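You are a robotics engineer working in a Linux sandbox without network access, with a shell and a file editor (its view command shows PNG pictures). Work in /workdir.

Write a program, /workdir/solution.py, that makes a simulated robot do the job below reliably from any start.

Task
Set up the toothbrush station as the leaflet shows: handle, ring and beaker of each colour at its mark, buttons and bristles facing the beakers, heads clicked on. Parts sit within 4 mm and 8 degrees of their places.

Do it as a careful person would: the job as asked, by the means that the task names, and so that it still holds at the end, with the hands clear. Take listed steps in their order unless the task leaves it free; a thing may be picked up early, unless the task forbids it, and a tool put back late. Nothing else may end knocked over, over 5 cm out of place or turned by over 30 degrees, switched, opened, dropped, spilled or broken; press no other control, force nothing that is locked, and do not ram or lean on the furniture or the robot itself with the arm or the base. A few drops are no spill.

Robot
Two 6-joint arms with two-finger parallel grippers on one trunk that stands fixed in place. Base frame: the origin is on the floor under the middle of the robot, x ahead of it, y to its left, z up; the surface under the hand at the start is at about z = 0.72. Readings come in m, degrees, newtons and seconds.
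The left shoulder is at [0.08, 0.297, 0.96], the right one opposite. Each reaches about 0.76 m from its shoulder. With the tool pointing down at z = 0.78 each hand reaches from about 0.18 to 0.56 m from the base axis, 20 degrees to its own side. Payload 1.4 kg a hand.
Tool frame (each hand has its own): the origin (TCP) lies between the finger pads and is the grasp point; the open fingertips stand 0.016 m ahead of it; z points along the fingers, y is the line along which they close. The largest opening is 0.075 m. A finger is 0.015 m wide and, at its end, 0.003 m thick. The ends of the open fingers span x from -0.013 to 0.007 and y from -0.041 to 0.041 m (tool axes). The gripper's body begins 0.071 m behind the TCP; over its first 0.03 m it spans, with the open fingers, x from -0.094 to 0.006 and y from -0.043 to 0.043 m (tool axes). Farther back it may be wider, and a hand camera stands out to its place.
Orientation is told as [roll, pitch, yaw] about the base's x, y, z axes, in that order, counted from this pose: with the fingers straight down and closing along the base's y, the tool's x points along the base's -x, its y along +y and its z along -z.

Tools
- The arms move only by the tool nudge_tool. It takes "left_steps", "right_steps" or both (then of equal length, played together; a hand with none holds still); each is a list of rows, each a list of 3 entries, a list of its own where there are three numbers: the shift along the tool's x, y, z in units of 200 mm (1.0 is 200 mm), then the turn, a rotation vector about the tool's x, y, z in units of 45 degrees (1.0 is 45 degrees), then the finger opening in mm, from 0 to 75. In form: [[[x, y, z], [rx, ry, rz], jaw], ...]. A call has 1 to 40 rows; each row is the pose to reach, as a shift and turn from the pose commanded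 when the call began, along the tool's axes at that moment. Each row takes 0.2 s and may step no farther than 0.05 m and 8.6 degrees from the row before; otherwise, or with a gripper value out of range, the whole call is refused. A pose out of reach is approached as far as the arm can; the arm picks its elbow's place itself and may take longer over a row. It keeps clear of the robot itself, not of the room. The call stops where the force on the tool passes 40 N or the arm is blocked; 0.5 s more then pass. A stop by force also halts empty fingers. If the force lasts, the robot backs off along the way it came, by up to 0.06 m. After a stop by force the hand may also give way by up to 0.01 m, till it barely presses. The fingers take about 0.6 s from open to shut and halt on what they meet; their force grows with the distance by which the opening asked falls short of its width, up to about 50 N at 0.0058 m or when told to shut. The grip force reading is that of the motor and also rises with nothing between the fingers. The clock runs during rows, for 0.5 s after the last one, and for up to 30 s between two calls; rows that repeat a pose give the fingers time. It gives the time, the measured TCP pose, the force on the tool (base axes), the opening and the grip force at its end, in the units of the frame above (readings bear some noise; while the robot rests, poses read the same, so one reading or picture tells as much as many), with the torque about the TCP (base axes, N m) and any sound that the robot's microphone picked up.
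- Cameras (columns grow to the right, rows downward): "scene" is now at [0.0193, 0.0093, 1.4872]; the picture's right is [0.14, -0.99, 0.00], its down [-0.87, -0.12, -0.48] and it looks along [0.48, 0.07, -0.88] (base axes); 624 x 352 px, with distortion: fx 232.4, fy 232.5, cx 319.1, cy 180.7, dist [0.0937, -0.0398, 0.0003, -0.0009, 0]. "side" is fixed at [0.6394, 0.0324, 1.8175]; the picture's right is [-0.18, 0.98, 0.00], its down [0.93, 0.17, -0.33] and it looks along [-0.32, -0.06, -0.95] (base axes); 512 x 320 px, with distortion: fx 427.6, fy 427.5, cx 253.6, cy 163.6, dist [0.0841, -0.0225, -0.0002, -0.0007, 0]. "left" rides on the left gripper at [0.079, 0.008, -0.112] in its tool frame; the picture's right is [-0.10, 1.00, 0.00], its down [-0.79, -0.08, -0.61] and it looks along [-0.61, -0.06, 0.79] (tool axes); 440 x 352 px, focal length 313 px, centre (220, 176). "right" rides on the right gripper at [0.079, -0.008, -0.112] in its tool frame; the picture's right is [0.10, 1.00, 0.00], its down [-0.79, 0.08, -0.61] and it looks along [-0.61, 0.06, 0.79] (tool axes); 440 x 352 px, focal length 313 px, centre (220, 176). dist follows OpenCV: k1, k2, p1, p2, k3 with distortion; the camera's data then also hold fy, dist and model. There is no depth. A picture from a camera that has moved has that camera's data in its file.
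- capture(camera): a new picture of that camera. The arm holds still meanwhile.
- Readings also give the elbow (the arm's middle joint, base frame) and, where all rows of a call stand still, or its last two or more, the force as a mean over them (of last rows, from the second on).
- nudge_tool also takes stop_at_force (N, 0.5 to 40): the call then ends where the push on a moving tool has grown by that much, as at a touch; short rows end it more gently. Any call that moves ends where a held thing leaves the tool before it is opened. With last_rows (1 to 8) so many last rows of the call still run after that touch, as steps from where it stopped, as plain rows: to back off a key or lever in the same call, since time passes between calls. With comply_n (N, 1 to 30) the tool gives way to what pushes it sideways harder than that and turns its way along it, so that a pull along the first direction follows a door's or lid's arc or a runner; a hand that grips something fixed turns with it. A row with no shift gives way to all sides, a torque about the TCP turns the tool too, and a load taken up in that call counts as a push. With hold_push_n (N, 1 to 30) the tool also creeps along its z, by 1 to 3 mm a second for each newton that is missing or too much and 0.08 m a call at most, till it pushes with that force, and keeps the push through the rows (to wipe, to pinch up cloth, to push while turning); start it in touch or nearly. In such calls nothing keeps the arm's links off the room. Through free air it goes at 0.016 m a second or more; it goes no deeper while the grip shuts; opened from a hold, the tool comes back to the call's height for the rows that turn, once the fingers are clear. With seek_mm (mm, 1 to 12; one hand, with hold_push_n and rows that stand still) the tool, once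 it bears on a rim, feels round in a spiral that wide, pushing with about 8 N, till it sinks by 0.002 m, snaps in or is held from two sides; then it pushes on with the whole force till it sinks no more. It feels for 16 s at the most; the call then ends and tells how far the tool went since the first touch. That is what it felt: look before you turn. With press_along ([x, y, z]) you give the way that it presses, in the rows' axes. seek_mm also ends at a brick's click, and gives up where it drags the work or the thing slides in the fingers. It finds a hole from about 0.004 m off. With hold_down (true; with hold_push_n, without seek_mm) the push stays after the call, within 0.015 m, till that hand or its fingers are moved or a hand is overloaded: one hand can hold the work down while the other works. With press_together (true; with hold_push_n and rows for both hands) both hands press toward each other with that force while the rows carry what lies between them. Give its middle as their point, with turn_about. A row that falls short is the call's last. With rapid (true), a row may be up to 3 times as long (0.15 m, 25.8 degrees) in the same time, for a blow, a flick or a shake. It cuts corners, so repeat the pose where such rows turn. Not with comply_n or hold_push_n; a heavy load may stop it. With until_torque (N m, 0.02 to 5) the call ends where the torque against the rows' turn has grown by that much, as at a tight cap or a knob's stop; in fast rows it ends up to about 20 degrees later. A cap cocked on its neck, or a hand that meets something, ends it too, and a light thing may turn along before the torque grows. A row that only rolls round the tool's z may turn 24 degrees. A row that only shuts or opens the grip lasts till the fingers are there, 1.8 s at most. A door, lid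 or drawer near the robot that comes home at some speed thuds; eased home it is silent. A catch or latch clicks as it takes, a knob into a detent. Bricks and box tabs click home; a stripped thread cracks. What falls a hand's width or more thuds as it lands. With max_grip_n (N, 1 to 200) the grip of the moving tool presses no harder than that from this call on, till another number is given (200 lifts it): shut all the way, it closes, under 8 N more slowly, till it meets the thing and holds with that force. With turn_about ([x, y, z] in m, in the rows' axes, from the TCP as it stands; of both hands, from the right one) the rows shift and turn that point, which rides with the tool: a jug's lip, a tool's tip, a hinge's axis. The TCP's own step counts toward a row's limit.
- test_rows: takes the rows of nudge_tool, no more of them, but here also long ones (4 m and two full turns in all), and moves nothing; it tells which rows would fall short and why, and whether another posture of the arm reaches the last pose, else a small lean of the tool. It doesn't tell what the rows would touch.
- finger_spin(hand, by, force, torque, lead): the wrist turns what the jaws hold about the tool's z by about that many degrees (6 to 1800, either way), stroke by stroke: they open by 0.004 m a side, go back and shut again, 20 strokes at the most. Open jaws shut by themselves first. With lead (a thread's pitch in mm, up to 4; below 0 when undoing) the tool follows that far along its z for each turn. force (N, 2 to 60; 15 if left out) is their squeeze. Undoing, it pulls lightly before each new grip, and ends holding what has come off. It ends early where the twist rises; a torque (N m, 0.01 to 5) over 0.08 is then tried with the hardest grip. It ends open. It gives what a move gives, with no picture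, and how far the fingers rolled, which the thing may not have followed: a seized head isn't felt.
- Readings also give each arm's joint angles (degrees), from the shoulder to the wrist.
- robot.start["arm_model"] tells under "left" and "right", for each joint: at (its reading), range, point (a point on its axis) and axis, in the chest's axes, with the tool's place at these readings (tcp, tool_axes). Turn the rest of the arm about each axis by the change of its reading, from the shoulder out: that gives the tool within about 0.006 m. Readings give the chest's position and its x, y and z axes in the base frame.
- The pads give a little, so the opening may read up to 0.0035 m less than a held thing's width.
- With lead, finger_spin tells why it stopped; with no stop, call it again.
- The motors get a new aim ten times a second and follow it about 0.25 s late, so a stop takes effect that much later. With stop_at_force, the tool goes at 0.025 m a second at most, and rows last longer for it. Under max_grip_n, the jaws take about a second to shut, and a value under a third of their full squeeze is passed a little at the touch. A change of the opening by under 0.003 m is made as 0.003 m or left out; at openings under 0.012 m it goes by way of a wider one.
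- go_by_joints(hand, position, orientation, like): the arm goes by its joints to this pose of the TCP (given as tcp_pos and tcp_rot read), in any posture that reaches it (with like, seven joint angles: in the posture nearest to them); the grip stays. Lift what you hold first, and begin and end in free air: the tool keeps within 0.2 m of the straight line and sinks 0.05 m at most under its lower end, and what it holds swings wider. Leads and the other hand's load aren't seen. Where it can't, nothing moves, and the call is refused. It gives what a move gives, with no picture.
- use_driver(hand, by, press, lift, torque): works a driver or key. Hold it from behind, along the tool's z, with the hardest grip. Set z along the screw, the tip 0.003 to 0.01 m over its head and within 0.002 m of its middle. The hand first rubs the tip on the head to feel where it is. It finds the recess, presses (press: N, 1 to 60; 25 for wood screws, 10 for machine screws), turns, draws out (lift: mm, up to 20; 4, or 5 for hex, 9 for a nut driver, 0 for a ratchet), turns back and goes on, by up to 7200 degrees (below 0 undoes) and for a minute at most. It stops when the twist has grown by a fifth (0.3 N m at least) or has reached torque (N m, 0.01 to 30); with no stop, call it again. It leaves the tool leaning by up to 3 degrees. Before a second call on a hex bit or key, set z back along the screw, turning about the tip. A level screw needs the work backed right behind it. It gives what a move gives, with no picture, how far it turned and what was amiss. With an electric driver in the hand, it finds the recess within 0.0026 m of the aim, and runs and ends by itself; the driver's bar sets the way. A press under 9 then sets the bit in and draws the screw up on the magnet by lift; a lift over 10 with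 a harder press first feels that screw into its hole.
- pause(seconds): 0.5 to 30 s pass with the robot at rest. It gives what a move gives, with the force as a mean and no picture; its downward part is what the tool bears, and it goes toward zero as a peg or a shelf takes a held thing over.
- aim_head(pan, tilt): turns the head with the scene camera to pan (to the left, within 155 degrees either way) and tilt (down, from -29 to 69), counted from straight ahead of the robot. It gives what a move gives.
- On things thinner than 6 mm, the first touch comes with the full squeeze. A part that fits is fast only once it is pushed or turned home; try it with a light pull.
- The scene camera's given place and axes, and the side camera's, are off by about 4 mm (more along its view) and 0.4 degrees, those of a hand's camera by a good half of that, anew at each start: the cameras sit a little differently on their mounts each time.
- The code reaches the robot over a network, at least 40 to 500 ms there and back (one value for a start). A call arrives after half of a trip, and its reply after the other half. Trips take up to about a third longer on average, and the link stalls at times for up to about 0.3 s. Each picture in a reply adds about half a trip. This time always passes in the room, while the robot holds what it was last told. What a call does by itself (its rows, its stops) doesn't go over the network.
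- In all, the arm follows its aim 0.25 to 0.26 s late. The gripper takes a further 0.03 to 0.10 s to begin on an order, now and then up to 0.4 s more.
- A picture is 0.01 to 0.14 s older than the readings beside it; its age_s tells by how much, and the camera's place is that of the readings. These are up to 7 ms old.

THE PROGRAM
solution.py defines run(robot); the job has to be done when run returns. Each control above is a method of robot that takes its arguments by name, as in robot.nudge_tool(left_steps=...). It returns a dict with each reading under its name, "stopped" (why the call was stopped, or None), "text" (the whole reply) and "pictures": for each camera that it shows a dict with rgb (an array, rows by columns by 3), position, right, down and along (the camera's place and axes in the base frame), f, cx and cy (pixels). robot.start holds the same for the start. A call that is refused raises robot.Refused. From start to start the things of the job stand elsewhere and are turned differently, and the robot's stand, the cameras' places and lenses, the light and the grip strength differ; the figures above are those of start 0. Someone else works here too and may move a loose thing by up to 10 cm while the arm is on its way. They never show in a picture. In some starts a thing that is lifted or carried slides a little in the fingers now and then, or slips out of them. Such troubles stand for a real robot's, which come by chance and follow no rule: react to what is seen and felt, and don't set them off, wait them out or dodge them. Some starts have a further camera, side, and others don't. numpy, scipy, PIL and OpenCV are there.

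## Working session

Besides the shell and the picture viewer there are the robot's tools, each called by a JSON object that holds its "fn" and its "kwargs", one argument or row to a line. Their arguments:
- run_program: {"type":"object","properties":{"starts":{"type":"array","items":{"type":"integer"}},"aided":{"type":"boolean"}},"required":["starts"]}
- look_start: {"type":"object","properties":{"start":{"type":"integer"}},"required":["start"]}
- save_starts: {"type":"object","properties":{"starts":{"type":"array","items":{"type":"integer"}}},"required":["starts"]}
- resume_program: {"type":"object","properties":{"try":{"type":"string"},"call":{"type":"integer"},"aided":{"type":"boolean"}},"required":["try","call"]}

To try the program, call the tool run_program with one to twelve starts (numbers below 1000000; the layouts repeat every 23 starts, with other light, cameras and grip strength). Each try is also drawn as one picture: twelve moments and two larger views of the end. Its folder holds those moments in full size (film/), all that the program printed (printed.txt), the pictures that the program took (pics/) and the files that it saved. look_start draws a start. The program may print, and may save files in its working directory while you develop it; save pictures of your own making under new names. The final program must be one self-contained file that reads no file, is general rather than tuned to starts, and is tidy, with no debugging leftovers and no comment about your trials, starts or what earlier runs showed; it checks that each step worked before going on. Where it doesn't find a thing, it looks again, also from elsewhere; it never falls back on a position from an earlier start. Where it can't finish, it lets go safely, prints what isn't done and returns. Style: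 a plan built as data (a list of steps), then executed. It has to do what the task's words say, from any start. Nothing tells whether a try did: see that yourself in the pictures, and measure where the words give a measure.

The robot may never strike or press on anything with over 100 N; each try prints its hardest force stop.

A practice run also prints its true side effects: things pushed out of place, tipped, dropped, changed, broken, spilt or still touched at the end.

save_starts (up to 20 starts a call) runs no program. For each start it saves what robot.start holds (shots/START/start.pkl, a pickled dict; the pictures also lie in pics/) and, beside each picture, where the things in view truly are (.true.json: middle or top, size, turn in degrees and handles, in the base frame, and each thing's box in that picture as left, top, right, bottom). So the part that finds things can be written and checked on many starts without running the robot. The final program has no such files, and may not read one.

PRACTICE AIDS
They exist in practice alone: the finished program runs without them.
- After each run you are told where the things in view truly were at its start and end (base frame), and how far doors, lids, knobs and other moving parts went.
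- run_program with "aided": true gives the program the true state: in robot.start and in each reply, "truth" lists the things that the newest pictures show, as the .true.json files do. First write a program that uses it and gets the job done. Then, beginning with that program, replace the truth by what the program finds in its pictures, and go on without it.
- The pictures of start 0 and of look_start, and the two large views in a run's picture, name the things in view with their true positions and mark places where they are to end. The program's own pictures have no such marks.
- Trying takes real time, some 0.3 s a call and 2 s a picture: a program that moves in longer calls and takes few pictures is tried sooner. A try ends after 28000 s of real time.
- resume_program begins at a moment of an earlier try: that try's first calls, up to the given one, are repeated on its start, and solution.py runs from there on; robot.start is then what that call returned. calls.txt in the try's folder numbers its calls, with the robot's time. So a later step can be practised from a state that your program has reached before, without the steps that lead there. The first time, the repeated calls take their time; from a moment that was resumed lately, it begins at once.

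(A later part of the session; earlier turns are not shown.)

```bash
cd /workdir && cat src/e_arm.py
```

```text
# ---------------------------------------------------------------------------- arms

OPEN = 75.
JOINT_FRICTION = np.array([.2, .3, -.28, .18, .24, .22]) * DEG
JOINT_STIFFNESS = np.array([80e3, 80e3, 80e3, 10e3, 10e3, 10e3])
DITHER = (2.5, -2.2, 1.9, -1.6, 1.3, -1., .7, -.4, 0., 0.)
LINK_RADIUS = 42.
CLUTTER_TOP = TABLE + 25
MOST_TRIM = np.array([1.5 * DEG] * 3 + [6.] * 3)
CAMERA_DIP = 52.4


class Trouble(Exception):
    """Something did not go as planned."""


def line(start, end, pace):
    """Poses after start up to end, pace mm apart at the most."""
    way = between(start, end)
    count = int(max(np.linalg.norm(way[3:]) / pace, np.linalg.norm(way[:3]) / (pace * .2 * DEG))) + 1
    return list(start @ motion(np.outer(np.arange(1, count + 1) / count, way)))


def link_points(side, tool):
    """Points along the upper arm, the forearm and the wrist."""
    joints = solve_arm(side, tool)[1]
    shares = np.linspace(0, 1, 7)[:, None]
    return np.concatenate([joints[..., k:k + 1, :] * (1 - shares) + joints[..., k + 1:k + 2, :] * shares
                           for k in (1, 2, 3)], -2)


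class Arm:
    """One arm with its gripper and camera. Poses given to it are true poses in the room."""

    def __init__(self, cell, name):
        self.cell, self.name, self.side = cell, name, 1 if name == 'left' else -1
        self.mount, start = camera_mount(self.side), cell.robot.start
        self.bias = np.zeros(3)
        self.command = self.reading_in(start)
        self.tool = Tool(cell.belief, self.side, self.command)
        self.camera = Body(cell.belief, self.tool, self.mount, sigmas(.25, .25, 1.4, 3.))
        self.fingers = [Fixture(cell.belief, self.tool, np.eye(4), finger_shape(side), 'finger')
                        for side in (1, -1)]
        self.palm = Fixture(cell.belief, self.tool, np.eye(4), palm_shape(self.side), 'palm')
        self.white, self.balanced = WHITE, False
        self.rest = hand_pose((330, 400 * self.side, 1030), 10 * self.side, 25)
        self.trim, self.jaw, self.held, self.grasp = np.zeros(6), OPEN, None, None
        self.take(start)

    @property
    def pose(self):
        return self.tool.pose

    @property
    def other(self):
        return self.cell.arms[self.cell.arms[0] is self]

    def reading_in(self, reply):
        axes = Rotation.from_euler('xyz', reply[f'{self.name}_tcp_rot'], degrees=True).as_matrix()
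        return frame(np.array(reply[f'{self.name}_tcp_pos']) * 1000 + self.bias, axes) @ FINGERS_DOWN

    def take(self, reply):
        self.tool.read(self.reading_in(reply))
        self.width = reply[f'{self.name}_width'] * 1000
        self.force = np.array(reply[f'{self.name}_contact_force'])
        for finger, side in zip(self.fingers, (1, -1)):
            finger.local = shift(0, side * self.width / 2)

    def capture(self):
        picture = self.cell.robot.capture(camera=self.name)['pictures'][self.name]
        reading = picture_pose(picture) @ inverse(self.mount)
        self.bias += .3 * np.clip(reading[:3, 3] - self.tool.reading[:3, 3], -1, 1)
        self.tool.read(reading)
        return View(picture, self.camera, self.white, self.cell.bodies())

    # -- moving

    def follow(self, commands, jaw=None, **options):
        """Runs through commanded poses, one row each; gives the reply of the last call."""
        self.jaw = self.jaw if jaw is None else float(np.clip(jaw, 0, OPEN))
        for first in range(0, len(commands), 40):
            ways = [between(self.command, pose) for pose in commands[first:first + 40]]
            rows = [[(way[3:] / 200).tolist(), (way[:3] / DEG / 45).tolist(), self.jaw] for way in ways]
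            reply = self.cell.call('nudge_tool', **{f'{self.name}_steps': rows}, **options)
            self.command = commands[first + len(rows) - 1]
            if reply['stopped']:
                self.command = self.tool.reading
                break
        if self.held and self.width < self.grasp.width - 6:
            part, self.held = self.held, None
            part.attach(None)
            part.known = False
            raise Trouble(f'the {part.name} slipped out of the fingers')
        return reply

    def command_for(self, pose):
        return self.tool.reading_for(pose) @ motion(self.trim)

    def move(self, *poses, pace=10., jaw=None, **options):
        """Goes along straight lines through the poses, coming to rest at each."""
        commands = [self.command]
        for pose in poses:
            legs = line(commands[-1], self.command_for(pose), pace)
            ease = line(([commands[-1]] + legs)[-2], legs[-1], pace / 2.5)
            commands += legs[:-1] + ease + [legs[-1]]
        return self.follow(commands[1:], jaw, **options)

    def bent(self, command, angles):
        """The command with the joints turned on by these angles."""
        _, points, axes = solve_arm(self.side, command)
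        for joint in (frame(points, rotation(axes * angles[:, None])) @ frame(-points))[::-1]:
            command = joint @ command
        return command

    def pressing(self, pose, force, point):
        """The command for pressing with a force at a point of the tool: the soft joints give."""
        command = self.command_for(pose)
        _, points, axes = solve_arm(self.side, command)
        torques = dot(np.cross(carry(command, np.array([point], float)) - points, force), axes)
        return self.bent(command, torques / JOINT_STIFFNESS)

    def dither(self, commands, fade=DITHER[-5:]):
        """Runs through commands with a shake that keeps the joints free, and fades at the end."""
        sizes = [1.2 * (-1) ** k for k in range(len(commands))] + list(fade)
        return self.follow([self.bent(command, size * JOINT_FRICTION)
                            for command, size in zip(commands + commands[-1:] * len(fade), sizes)])

    def creep(self, *stops, pace=1.5):
        """Goes slowly through commanded poses."""
        stops = (self.command, *stops)
        return self.dither([pose for start, end in zip(stops, stops[1:]) for pose in line(start, end, pace)])

    def settle(self, pose):
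        """Comes to rest at a nearby pose in free air, and learns the trim from a small miss."""
        self.dither(line(self.command, self.command_for(pose), 8), DITHER)
        miss = between(self.pose, pose)
        distance = np.linalg.norm(miss[3:])
        if distance < 8:
            self.trim = np.clip(self.trim + miss * np.clip(distance / 2, .5, .9), -MOST_TRIM, MOST_TRIM)

    def off(self, pose):
        """How far the hand is from a pose."""
        return np.linalg.norm(between(self.pose, pose)[3:])

    def set_jaw(self, jaw, **options):
        self.follow([self.command], jaw, **options)

    # -- keeping clear

    @contextlib.contextmanager
    def imagined(self, pose):
        """Lets the other arm plan as if this hand were at pose."""
        self.tool.pose, before = pose, self.tool.pose
        try:
            yield
        finally:
            self.tool.pose = before

    def clearance(self, poses, jaw, ignore=(), load=None, floor_height=CLUTTER_TOP):
        """For each pose, the gap between the hand (with a load: shape, pose in the hand) and the room."""
        shapes = [(self.palm.shape, np.eye(4))] + [(finger.shape, shift(0, side * jaw / 2))
                                                   for finger, side in zip(self.fingers, (1, -1))]
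        shapes += [load] if load else []
        own = (self.palm, *self.fingers, self.held, *ignore)
        cloud = self.cell.cloud(own)
        links, other_links = link_points(self.side, poses), link_points(-self.side, self.other.pose)
        other_hand = carry(self.other.pose, self.other.palm.shape.cloud[::12])
        gaps = np.minimum.reduce([
            cdist(links.reshape(-1, 3), points).reshape(len(poses), -1).min(1) - radius
            for points, radius in ((other_links, 2 * LINK_RADIUS + 15), (other_hand, LINK_RADIUS + 15))])
        gaps = np.minimum(gaps, 60.)
        for shape, local in shapes:
            placed = poses @ local
            corners = carry(placed, shape.corners)
            floor = CLUTTER_TOP if shape is self.palm.shape else floor_height
            gaps = np.minimum.reduce([gaps, corners[..., 2].min(1) - floor,
                                      *(3 * solid.distance(corners).min(1) for solid in self.cell.trunk)])
            for k, back in enumerate(inverse(placed)):
                points, joints = carry(back, cloud), carry(back, other_links)
                points = points[((points > shape.low - gaps[k]) & (points < shape.high + gaps[k])).all(1)]
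                for solid in shape.solids:
                    gaps[k] = min(gaps[k], solid.distance(points).min(initial=np.inf),
                                  solid.distance(joints).min() - LINK_RADIUS - 15)
        return gaps

    def slack(self, poses):
        return joint_slack(self.side, self.tool.reading_for(poses))

    def route(self, goal, jaw):
        """The poses to pass on the clearest way to the goal, and by how much it lacks room."""
        start, load = self.pose, (self.held.shape, self.held.local) if self.held else None
        end_gaps = self.clearance(np.array([start, goal]), jaw, load=load)
        inward = unit((SHOULDER * [1, self.side, 0] - goal[:3, 3] - start[:3, 3] +
                       SHOULDER * [1, self.side, 0]) * [1, 1, 0])
        best = None, np.inf
        for height, pull in itertools.product((0, 850, 890, 930, 970, 1010, 1060), (0, 60)):
            raised = [frame(inward * pull + UP * max(0, height - pose[2, 3])) @ pose
                      for pose in (start, goal)]
            stops = [pose for pose, end in zip(raised, (start, goal)) if not np.allclose(pose, end)]
            stops.append(goal)
            poses = np.array([pose for a, b in zip([start] + stops, stops) for pose in line(a, b, 16)])
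            if self.slack(poses)[1:].min(initial=9) < min(0, self.slack(start)):
                continue
            wanted = np.minimum.reduce([
                np.minimum(gap + .2 * np.linalg.norm(poses[:, :3, 3] - end[:3, 3], axis=1) - 3, 25)
                for gap, end in zip(end_gaps, (start, goal))])
            lack = (wanted - self.clearance(poses, jaw, load=load)).max()
            if lack < best[1]:
                best = stops, lack
            if lack <= 0:
                break
        return best

    def travel(self, goal, jaw=None):
        """Goes to a pose in free air, around everything that is known."""
        widest = self.width if self.held else max(self.width, self.jaw if jaw is None else jaw)
        stops, lack = self.route(goal, widest)
        if lack > 8:
            self.other.park()
            stops, lack = self.route(goal, widest)
        if lack > 15:
            raise Trouble(f'the {self.name} hand has no clear way')
        self.move(*stops, pace=22 if self.held else 32, jaw=jaw)
        if self.off(goal) > 20:
            self.command = self.tool.reading
            raise Trouble(f'the {self.name} hand fell short of its goal')

    def retire(self, goal):
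        """Goes to a pose high up by the clearest way that there is."""
        if self.off(goal) > 30:
            self.move(*(self.route(goal, self.width)[0] or [goal]), pace=22 if self.held else 32)

    def park(self):
        self.retire(frame(self.rest[:3, 3], self.pose[:3, :3]) if self.held else self.rest)

    def vantage(self, points, distances, elevations, cost, subjects=()):
        """The hand pose of least cost from which the camera has the points in sight, or None.

        cost takes the camera's bearings, distances and elevations. The points come to lie off the
        camera's axis, clear of the fingers; the subjects may hide them.
        """
        bearing, distance, elevation, skew = grid(np.arange(-128, 129, 8), distances, elevations,
                                                  (0, -18, 18)).T
        sight = (turn(bearing) @ turn(elevation, (0, 1, 0)))[:, :3, 0]
        eyes = points.mean(0) - distance[:, None] * sight
        poses = hand_pose((0, 0, 0), bearing, CAMERA_DIP - elevation + 10)
        poses = poses @ turn(skew, self.mount[:3, 1])
        poses[:, :3, 3] = eyes - poses[:, :3, :3] @ self.mount[:3, 3]
        slack = self.slack(poses)
        other_hand = carry(self.other.pose, self.other.palm.shape.cloud[::12])
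        apart = cdist(carry(poses, np.array([[0., 0, -20]]))[:, 0], other_hand).min(1)
        costs = cost(bearing, distance, elevation) + ramp(slack, 20, 0) + abs(skew) / 25
        costs += self.cell.whim(len(costs))
        usable = np.nonzero((slack > 5) & (apart > 45))[0]
        own = (self.palm, *self.fingers, *subjects)
        room = {body: body.pose for body in self.cell.bodies() if body not in own}
        links = link_points(-self.side, self.other.pose)
        for k in usable[np.argsort(costs[usable])]:
            lengths = np.linalg.norm(points - eyes[k], axis=1)
            hidden = first_hits(eyes[k], unit(points - eyes[k]), room)[2] < lengths
            ray = eyes[k] + np.outer(np.linspace(0, distance[k], 12), sight[k])
            if (hidden.mean() < .3 and cdist(ray, links).min() > LINK_RADIUS
                    and self.clearance(poses[k:k + 1], self.width)[0] > 20):
                say('   vantage', bearing[k], distance[k], elevation[k], skew[k])
                return poses[k]
        return None
```

```bash
cd /workdir && cat src/f_cell.py src/h_base.py src/i_plan.py
```

```text
# ---------------------------------------------------------------------------- the work cell

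SEARCH_X, SEARCH_Y = (180, 820), (-620, 620)
MAP_CELL = 5.
STANDING = spread(sigmas(.7, 25, 6, 2.5))

Grip = collections.namedtuple('Grip', 'width opening squeeze pad heights tilts')
Grip.__doc__ = """The point pad (tool x and z) takes the part's axis at one of the heights, with one
of the tilts. The fingers come opened by opening beyond the part's width."""

Kind = collections.namedtuple('Kind', 'shape hand racked clear rim lean grip')
Kind.__doc__ = """hand is 0 for the left and 1 for the right, and racked the height up to which a rack
hides the part. At clear over its seat it is free of its holder; at rim the tight fit begins, which
it enters tipped by lean (degrees toward x and y)."""

KINDS = {
    'handle': Kind(handle_shape, 0, 22, 24, 24, (-4, -4),
                   Grip(23.6, 20, 45, (-4, 4), (72, 78, 66), (34, 40, 46, 52))),
    'ring': Kind(ring_shape, 0, 0, 27.5, 8, (0, 0),
                 Grip(18.2, 12, 25, (3, 14.4), (2.4,), (20, 28, 36, 44, 12, 4, -6))),
    'head': Kind(head_shape, 0, 0, 18.5, 17.5, (0, 0),
                 Grip(13.4, 20, 45, (-2, 7), (13,), (36, 44, 52, 28, 60))),
    'dispenser': Kind(dispenser_shape, 1, 22, 24, 24, (0, -5),
                      Grip(21.7, 18, 45, (-3, 7), (97,), (56, 62, 68, 74))),
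    'timer': Kind(timer_shape, 1, 14, 24, 24, (0, -5),
                  Grip(25.3, 18, 30, (-3, 7), (72,), (56, 62, 68, 74, 80))),
    'beaker': Kind(beaker_shape, 1, 0, 6, 6, (0, 0),
                   Grip(52.3, 22, 25, (-5, 2), (58, 50), (40, 48, 32, 56, 24))),
}


class Part(Body):
    """A part of the station; it is known once it has been found in a picture."""

    def __init__(self, belief, kind, colour, shape):
        super().__init__(belief, None, np.eye(4), np.zeros(6), shape, f'{colour} {kind}'.strip())
        self.kind, self.colour = kind, colour
        self.known, self.placed = False, False
        self.has_front = kind in ('base', 'handle', 'head')

    @property
    def sunk(self):
        """Up to this height a rack may hide the part."""
        return KINDS[self.kind].racked or -np.inf if self.kind in KINDS and not self.parent else -np.inf


class Cell:
    """The robot and what it knows of the table."""

    def __init__(self, robot):
        self.robot, self.belief, self.attempt = robot, Belief(), 0
        self.time = 0
        self.arms = [Arm(self, 'left'), Arm(self, 'right')]
        self.base = Part(self.belief, 'base', '', base_shape())
        colours = dict(dispenser=('mint', 'orange'), timer=('sand',))
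        self.parts = [Part(self.belief, name, colour, kind.shape(colour))
                      for name, kind in KINDS.items() for colour in colours.get(name, BRUSH_COLOURS)]
        self.trays = [Part(self.belief, 'tray', arm.name, tray_shape(hand))
                      for hand, arm in enumerate(self.arms)]
        self.trunk, self.earlier, self.snaps = trunk_solids(), [], 0
        self.map_axes = [np.arange(*span, MAP_CELL) for span in (SEARCH_X, SEARCH_Y)]
        self.room = np.zeros([len(axis) for axis in self.map_axes])
        self.wall, self.brink = np.zeros((0, 3)), np.zeros((0, 2))

    def part(self, kind, colour):
        return next(part for part in self.parts if (part.kind, part.colour) == (kind, colour))

    def bodies(self):
        grippers = [body for arm in self.arms for body in (arm.palm, *arm.fingers)]
        return [part for part in (self.base, *self.trays, *self.parts) if part.known] + grippers

    def cloud(self, ignore):
        """Points on everything that is known."""
        return np.concatenate([self.wall] + [carry(body.pose, body.shape.cloud)
                                             for body in self.bodies() if body not in ignore])

    def call(self, control, **arguments):
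        reply = getattr(self.robot, control)(**arguments)
        for arm in self.arms:
            arm.take(reply)
        self.time = reply['time_s']
        self.snaps += 'snap' in reply['text'] or 'click' in reply['text']
        return reply

    def whim(self, count):
        """Random costs that make a repeated attempt choose other poses than the one before."""
        return np.random.default_rng(self.attempt).normal(size=count) * .6 * (self.attempt > 0)

    # -- looking

    def fit(self, view, body, extra):
        doubt = body.doubt(view.camera) + extra
        distance = np.linalg.norm(body.pose[:3, 3] - view.camera.pose[:3, 3])
        wide = np.sqrt(np.trace(doubt[3:, 3:])) * view.focal / distance > 2.5
        fit = view.track(body, view.search(body, doubt) if wide else np.zeros(6), doubt)
        fit.surprise = fit.small @ np.linalg.solve(doubt, fit.small)
        return fit

    def observe(self, view, body, leeway=None):
        """Measures a body in a picture: True if seen, False if missing, None if out of sight.

        leeway is the covariance of a motion that may have happened unnoticed.
        """
        fit = self.fit(view, body, spread(sigmas(.3, .3, .4, .4)))
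        least = 100 if body in (self.base, *self.trays) else 12
        in_other_hand = isinstance(body.parent, Tool) and body.parent is not view.camera.parent
        if leeway is not None and (fit.share < .7 or fit.surprise > 16):
            loose = self.fit(view, body, leeway + spread(sigmas(.3, .3, .4, .4)))
            gain = loose.share - fit.share
            if (loose.count >= max(1.5 * least, 40 * in_other_hand, .6 * fit.count) and loose.share > .75
                    and loose.surprise < 20 and (gain > .2 or fit.surprise > 16 and gain > -.03)):
                body.loosen(leeway)
                fit = loose
        if fit.count < least:
            return None
        if fit.share < .6 or fit.surprise > 40:
            return False
        self.belief.fuse(body.against(view.camera), fit.information, fit.pull)
        return True

    def leeway(self, part):
        """The covariance of what may happen to a part between two looks."""
        if isinstance(part.parent, Tool):
            return spread(sigmas(0, 0, 0, 4)) + spread(np.array([.3 * DEG, 6 * DEG, .3 * DEG, 2, .1, 2]),
                                                       inverse(part.local))
        if part in (self.base, *self.trays):
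            return spread(sigmas(.1, 4, 8, .2))
        return spread(sigmas(1.5, .3, .3, 1) if part.placed else sigmas(1, 12, 6, 2))

    def look(self, arm, *parts):
        """Takes a picture and measures the base and the parts; tells for each if it was seen."""
        self.view = view = arm.capture()
        if self.base.known and not arm.balanced:
            pose = self.base.pose @ motion(view.search(self.base, self.base.doubt(view.camera)))
            white = view.balance(self.base, pose)
            if white is not None:
                arm.white = arm.white * white
        seen = {part: self.observe(view, part, self.leeway(part)) if part.known else None
                for part in dict.fromkeys((self.base, *parts))}
        arm.balanced |= bool(seen[self.base])
        return seen

    def detect(self, view, part):
        """Searches a whole picture for a part that stands on the table or on a tray."""
        places = grid(*self.map_axes, (TABLE + 4,))
        places = places[view.within(view.project(shift(z=part.shape.centre[2]), places), 0)]
        poses, best = frame(places) @ turn(-90), (0, None)
        merit = view.promise(part, poses)
        poses, merit = poses[merit > .1], merit[merit > .1]
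        for earlier in self.earlier if len(poses) else ():
            merit += .6 * earlier.promise(part, poses)
        for pose, promise in peaks(poses, merit, 3):
            part.restart(None, pose, STANDING)
            fit = self.fit(view, part, 0)
            pose = pose @ motion(fit.small)
            agreement = view.scores(part, pose, pose[None])[0]
            if fit.count >= 12 and fit.share > .6 and agreement > .4:
                best = max(best, (fit.share + agreement + promise, pose), key=lambda pair: pair[0])
        if best[0]:
            part.restart(None, upright(best[1]), STANDING)
            self.stand(part)
            part.known = bool(self.observe(view, part))
            view.bodies, view.maps = self.bodies(), {}
        return part.known

    def stand(self, part):
        """Takes in that a part stands upright on the table or on a tray."""
        pose = upright(part.pose)
        pose[2, 3] = TABLE + TRAY_FLOOR - (part.kind == 'ring')
        part.assume(None, pose, sigmas(.7, np.inf, np.inf, 2.5))

    def chart(self, view):
        """Maps the free room round each place, the table's near brink, and the leaflet behind."""
        wood = np.float32(likeness(view.rgb, 'wood') > .4)
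        view.paint(wood, self.base.pose, Solid(None, box(*np.c_[self.base.shape.low - 8,
                                                                self.base.shape.high + 8])), 1)
        bare = pick_pixels(wood, view.project(np.eye(4), grid(*self.map_axes, (TABLE,))))
        bare = cv2.medianBlur(np.uint8(bare > .5).reshape(self.room.shape), 3)
        xs, ys = self.map_axes
        farthest = (bare * xs[:, None]).max(0)
        self.wall = np.array([(x + 10, y, z) for x, y in zip(farthest[::2], ys[::2])
                              for z in TABLE + np.arange(0, 300, 15) if x > 500]).reshape(-1, 3)
        self.brink = np.c_[median_filter(np.where(bare, xs[:, None], xs[-1]).min(0), 25), ys]
        free = bare | (xs[:, None] < np.median(self.brink[:, 0]) + 15)
        self.room = MAP_CELL * (cv2.distanceTransform(free, cv2.DIST_L2, 5)
                                - cv2.distanceTransform(1 - free, cv2.DIST_L2, 5))
        self.earlier = [view.frozen()]

    def room_at(self, points):
        cells = (points[..., :2] - [SEARCH_X[0], SEARCH_Y[0]]) / MAP_CELL
        return pick_pixels(self.room, cells[..., ::-1], cv2.BORDER_REPLICATE)

    # -- searching

    def overview(self, pan=0., tilt=60.):
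        """Finds the base roughly with the head's camera, and charts the table."""
        for arm in self.arms:
            arm.park()
        self.call('aim_head', pan=pan, tilt=tilt)
        picture = self.robot.capture(camera='scene')['pictures']['scene']
        view = View(picture, Fixture(self.belief, None, picture_pose(picture)), WHITE, [])
        poses = frame(grid(np.arange(240, 700, 10), np.arange(-300, 300, 10), (TABLE,)))
        poses = (poses[:, None] @ turn(np.arange(0, 360, 8))).reshape(-1, 4, 4)
        self.base.known = False
        for pose, _ in peaks(poses, view.promise(self.base, poses), 1):
            self.base.restart(None, pose, spread(sigmas(.1, 5, 8, .5)))
            pose = pose @ motion(view.search(self.base, self.base.doubt(None)))
            self.base.restart(None, frame((*pose[:2, 3], TABLE)) @ turn(heading(pose)),
                              spread(sigmas(.1, 3, 7, .5)))
            self.base.known = True
            view.balance(self.base, self.base.pose)
            self.chart(view)
        return view

    def view_from_above(self, arm, point, swing=0., distance=340.):
        """Brings a hand's camera high over a point; swing turns it off the arm's own bearing."""
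        outward = np.degrees(np.arctan2(point[1] - SHOULDER[1] * arm.side, point[0] - SHOULDER[0]))
        pose = arm.vantage(np.array([point]), (distance, distance + 40), (45, 55, 65, 75, 85),
                           lambda bearing, far, elevation: abs(wrap(bearing - outward - swing)) / 40
                           + abs(elevation - 55) / 30 + far / 100, self.bodies())
        if pose is not None:
            arm.travel(pose)
        return pose is not None

    def measure_base(self, arm, swings):
        """Looks at the base and at the hand's own fingers, which calibrates that arm."""
        seen = False
        for swing in swings:
            if self.view_from_above(arm, self.base.pose[:3, 3], swing * arm.side, 320.):
                seen |= bool(self.look(arm)[self.base])
                for finger in arm.fingers:
                    self.observe(self.view, finger)
        return seen

    def search(self, arm, parts, spots):
        """Looks at one spot after another till all of the parts are found."""
        for x, y in spots:
            if all(part.known for part in parts):
                break
            if self.view_from_above(arm, np.array([x, y, TABLE + 30])):
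                self.look(arm, *parts)
                for part in parts:
                    if not part.known:
                        self.detect(self.view, part)
                self.earlier.append(self.view.frozen())
        return all(part.known for part in parts)

    def measure_tray(self, hand):
        """Places a tray by the parts in its rack, then measures it with all that lies on it."""
        arm, tray = self.arms[hand], self.trays[hand]
        parts = [part for part in self.parts if KINDS[part.kind].hand == hand]
        racked = [part.pose[:2, 3] for part in parts if part.kind in ('handle', 'dispenser')]
        tray.restart(None, shift(*np.mean(racked, 0), TABLE) @ turn(-90) @ shift(0, -RACK_Y[hand]),
                     spread(sigmas(.5, 2, 5, 2)))
        tray.known = True
        if self.view_from_above(arm, carry(tray.pose, np.array([[0., -70, 0]]))[0]):
            tray.known = self.look(arm, tray, *parts)[tray] is not False
# ---------------------------------------------------------------------------- moving the base

BASE_WEIGHT = 12.
BASE_RIM = np.r_[grid(np.linspace(-1, 1, 13), (-1, 1), (0,)),
                 grid((-1, 1), np.linspace(-1, 1, 5), (0,))] * np.r_[BASE_HALF, 0]

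BLOCK_DEPTH = BASE_HALF[1] - BLOCK_FRONT

BaseGrip = collections.namedtuple('BaseGrip', 'local width lift borne point')
BaseGrip.__doc__ = """The hand lifts the base by lift or else draws it, and bears a share of its weight at a point."""
BASE_GRIPS = (
    [BaseGrip(hand_pose((0, POCKET_Y, 35), yaw, tilt), BLOCK_DEPTH, 12, 1., (0, 8, 14))
     for tilt in (10, 0, 22, -12, 34) for yaw in (0, 180)]
    + [BaseGrip(hand_pose((x, POCKET_Y, 22), yaw, tilt) @ frame(-FINGERTIP), BLOCK_DEPTH, 0, .3, (x, 20, 14))
       for x in (-60, 60, -120, 120) for tilt in (15, 35, 55) for yaw in (0, 180)]
    + [BaseGrip(hand_pose((x, RECESS_Y, SEAT_Z), yaw, tilt) @ frame(-FINGERTIP), 24, 0, -.2, (0, 8, 14))
       for x in (0, -74, 74) for tilt in (20, 35, 50) for yaw in (90, 270)])


def on_table(places):
    """Poses of the base from rows of x, y and heading."""
    return shift(places[..., 0], places[..., 1], TABLE) @ turn(places[..., 2])


def comfort(cell, poses):
    """For poses of the base, how far the arms stay from their limits; far off they are softer."""
    worst = np.full(len(poses), 20.)
    for part in cell.parts:
        if abs(MARK_X[part.colour]) < 50:
            continue
        kind, (holder, seat) = KINDS[part.kind], holder_of(cell, part)
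        seat = seat if holder is cell.base else holder_of(cell, holder)[1] @ seat
        yaws = (90,) if part.kind in ('handle', 'dispenser') else (70, 90, 110)
        tools = np.array([Grasp(part, kind.grip.heights[0], tilt, yaw).local
                          for tilt in kind.grip.tilts[:4] for yaw in yaws])
        tools, arm = poses[:, None] @ seat @ shift(z=kind.clear) @ tools, cell.arms[kind.hand]
        gaps = cell.trunk[0].distance(carry(tools, arm.palm.shape.corners[::3])).min(-1)
        worst = np.minimum(worst, np.minimum(joint_slack(arm.side, tools), gaps / 2).max(1))
    return worst - 12 * ramp(poses[:, 0, 3], 460, 560)


def base_route(cell):
    """Poses that lead the base to where both arms reach all seats; none if it is there already."""
    start = np.r_[cell.base.pose[:2, 3], heading(cell.base.pose)]

    def room(places):
        return cell.room_at(carry(on_table(places), BASE_RIM)).min(-1)

    goals = grid(np.arange(340, 570, 10), np.arange(-180, 181, 10), np.arange(-125, -54, 5))
    brink = np.median(cell.brink[:, 0])
    goals = goals[(room(goals) > 9) & (carry(on_table(goals), BASE_RIM)[..., 0].min(-1) > brink + 10)]
    ease = comfort(cell, on_table(np.r_[goals, [start]]))
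    if ease[-1] >= min(ease.max() - 3, 12):
        return []
    goal = goals[np.argmax(ease[:-1] + np.minimum(room(goals), 25) / 8
                           - np.linalg.norm(goals[:, :2] - start[:2], axis=1) / 200)]
    best = None, np.inf
    short = wrap(goal[2] - start[2])
    for swing in (short, short - 360 * np.sign(short)):
        end = np.r_[goal[:2], start[2] + swing]
        for via in [None, *grid(np.arange(max(330, brink + 80), 510, 15), goal[1] + np.arange(-45, 46, 5))]:
            keys = np.array([start, end] if via is None else
                            [start, np.r_[via, start[2]], np.r_[via, end[2]], end])
            along = np.r_[0, np.cumsum(np.linalg.norm(np.diff(keys, axis=0) * [1, 1, 2], axis=1))]
            steps = np.linspace(0, along[-1], int(along[-1] / 6) + 2)
            places = np.stack([np.interp(steps, along, column) for column in keys.T], 1)
            wanted = np.minimum(room(start) + steps / 5, 9)
            cost = along[-1] + 40 * (wanted - room(places)).max(initial=0) + places[:, 0].mean() / 2
            if cost < best[1]:
                best = on_table(places), cost
    return best[0]


def choose_base_grip(cell, route):
    """The arm and the grip that take the base farthest along a route, and how far that is."""
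    best = None, 1
    for arm, (rank, grip) in itertools.product(cell.arms, enumerate(BASE_GRIPS)):
        tools = np.r_[[backed_off(route[0] @ grip.local, APPROACH)], shift(z=grip.lift) @ route @ grip.local]
        slack = arm.slack(tools)
        count = np.argmin(np.r_[slack, 0] > 6) - 1
        merit = count * (1 if grip.lift else .2) + min(slack[:count + 2].min(), 25) / 10 - rank / 20
        if arm.held or count < 3 or merit < best[1]:
            continue
        with arm.other.imagined(arm.other.rest):
            gaps = arm.clearance(tools[:count + 1:2], grip.width + 26, (cell.base,), floor_height=-np.inf)
        if gaps.min() > 8:
            best = (arm, grip, count), merit
    if best[0] is None:
        raise Trouble('there is no clear grip on the base')
    return best[0]


def move_base(cell, route):
    """Carries the base by its block, or draws it by a wall, along as much of a route as it can."""
    base = cell.base
    arm, grip, count = choose_base_grip(cell, route)
    say('   base grip', arm.name, grip.width, count, len(route), route[count - 1][:2, 3], heading(route[count - 1]))
    arm.other.park()
    arm.travel(backed_off(base.pose @ grip.local, APPROACH), grip.width + 26)
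    if not cell.look(arm)[base] or np.linalg.norm(base.pose[:3, 3] - route[0][:3, 3]) > 15:
        base.known = False
        raise Trouble('the base is no longer where it was')
    arm.move(backed_off(base.pose @ grip.local, 25), pace=8)
    for _ in range(2):
        arm.settle(base.pose @ grip.local)
    arm.set_jaw(0, max_grip_n=200)
    say('   width', arm.width)
    if abs(arm.width - grip.width) < 5:
        base.attach(arm.tool)
        hand, point = inverse(base.local), carry(base.local, np.array([grip.point], float))[0]
        raised = [arm.pressing(shift(z=grip.lift) @ pose @ hand, grip.borne * BASE_WEIGHT * UP, point)
                  for pose in route[:count]]
        arm.follow(line(arm.command, raised[0], 5) + raised[1:] + raised[-1:] * 2)
        say('   carried', base.pose[:3, 3], heading(base.pose), lean(base.pose))
        lag = frame((route[count - 1] - base.pose)[:3, 3] * [1, 1, 0])
        arm.creep(arm.command_for(lag @ route[count - 1] @ hand), pace=3)
        arm.creep(arm.command_for(shift(z=TABLE - base.pose[2, 3]) @ upright(base.pose) @ hand), pace=3)
        say('   set', base.pose[:3, 3], heading(base.pose), lean(base.pose))
        base.restart(None, shift(*base.pose[:2, 3], TABLE) @ turn(heading(base.pose)),
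                     spread(sigmas(.7, 3, 6, 2)))
    arm.set_jaw(grip.width + 20)
    arm.move(backed_off(arm.pose, APPROACH + 25), pace=8)
    if not cell.measure_base(arm, (0,)):
        base.known = False
        raise Trouble('the base is not where it was set down')


def arrange_base(cell):
    """Turns the base to face the robot, within easy reach of both arms."""
    for _ in range(8):
        route = base_route(cell)
        if not len(route):
            return
        move_base(cell, route)
    raise Trouble('the base does not come within reach')




# ---------------------------------------------------------------------------- the job

ATTEMPTS = 6
TRAY_SPOTS = ((500, 310), (350, 310), (600, 310), (400, 420), (400, 220), (520, 430), (520, 200),
              (290, 400), (290, 230))

Step = collections.namedtuple('Step', 'title action subjects')


def find_base(cell):
    """Finds the base with the head's camera, and measures it with the free hands' cameras."""
    for pan in (0, 20, -20):
        view = cell.overview(pan)
        rough, seen = cell.base.pose, []
        for arm in cell.arms:
            if cell.base.known and not arm.held:
                seen.append(cell.measure_base(arm, (0, 45)))
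                arm.park()
        cell.base.known = any(seen)
        if cell.base.known:
            view.camera.local = frame((cell.base.pose - rough)[:3, 3]) @ view.camera.local
            cell.chart(view)
            return
    raise Trouble('the base is not to be seen')


def tray_spots(cell, arm):
    return [(x, cell.base.pose[1, 3] + arm.side * y) for x, y in TRAY_SPOTS]


def find_parts(cell):
    """Looks over the trays on both sides of the base for all parts."""
    for hand, arm in enumerate(cell.arms):
        parts = [part for part in cell.parts if KINDS[part.kind].hand == hand]
        cell.search(arm, parts, tray_spots(cell, arm))
        if all(part.known for part in parts if part.kind in ('handle', 'dispenser')):
            cell.measure_tray(hand)
        arm.park()


def find_again(cell, arm, part):
    """Looks for a part round the place where it was last seen, then all over its tray."""
    spots = [part.pose[:2, 3] + offset for offset in ((0, 0), (-70, 0), (70, 0))]
    arm.other.park()
    if not cell.search(arm, [part], spots + tray_spots(cell, arm)):
        raise Trouble(f'the {part.name} is not to be seen')


def set_up_base(cell):
    if not cell.base.known:
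        find_base(cell)
    if not any(part.placed for part in cell.parts):
        arrange_base(cell)


def install(cell, part):
    """Brings a part to its seat, from whatever state an earlier attempt has left."""
    arm = cell.arms[KINDS[part.kind].hand]
    below = {'ring': 'handle', 'head': 'ring'}.get(part.kind)
    if below and not cell.part(below, part.colour).placed:
        raise Trouble(f'its {below} is not in place')
    if not cell.base.known:
        set_up_base(cell)
    if arm.held is not part:
        if not part.known:
            find_again(cell, arm, part)
        pick(cell, arm, part)
    place(cell, arm, part)


def put_back(arm):
    """Sets the held part down where it was taken from."""
    part, grasp = arm.held, arm.grasp
    arm.retire(shift(z=40) @ grasp.origin)
    arm.settle(shift(z=30) @ grasp.origin)
    arm.creep(arm.command_for(grasp.origin), pace=2)
    arm.held = None
    arm.set_jaw(grasp.opening)
    part.attach(None)
    arm.move(backed_off(arm.pose, APPROACH), pace=8)


def clear_hands(cell):
    for arm in cell.arms:
        arm.park()


def make_plan(cell):
    """The leaflet's steps: base, handles, rings, heads, dispensers and timer, beakers."""
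    return [Step('find the base', find_base, ()),
            Step('find the parts', find_parts, ()),
            Step('turn the base to the front', set_up_base, ()),
            *(Step(f'set in the {part.name}', install, (part,)) for part in cell.parts),
            Step('clear the hands', clear_hands, ())]


def carry_out(cell, step):
    """Tries a step several times, each time a little differently; gives what stood in the way."""
    for cell.attempt in range(ATTEMPTS):
        say('==', step.title, cell.attempt, f'{cell.time:.0f}s')
        try:
            step.action(cell, *step.subjects)
            return None
        except (Trouble, cell.robot.Refused) as trouble:
            reason = str(trouble)
            say('!', step.title, reason, f'#{cell.robot.n}')
    for arm in cell.arms:
        if arm.held:
            with contextlib.suppress(Trouble):
                put_back(arm)
    return reason


def run(robot):
    cell = Cell(robot)
    for step in make_plan(cell):
        reason = carry_out(cell, step)
        if reason:
            print(f'Not done: {step.title} ({reason})')
```

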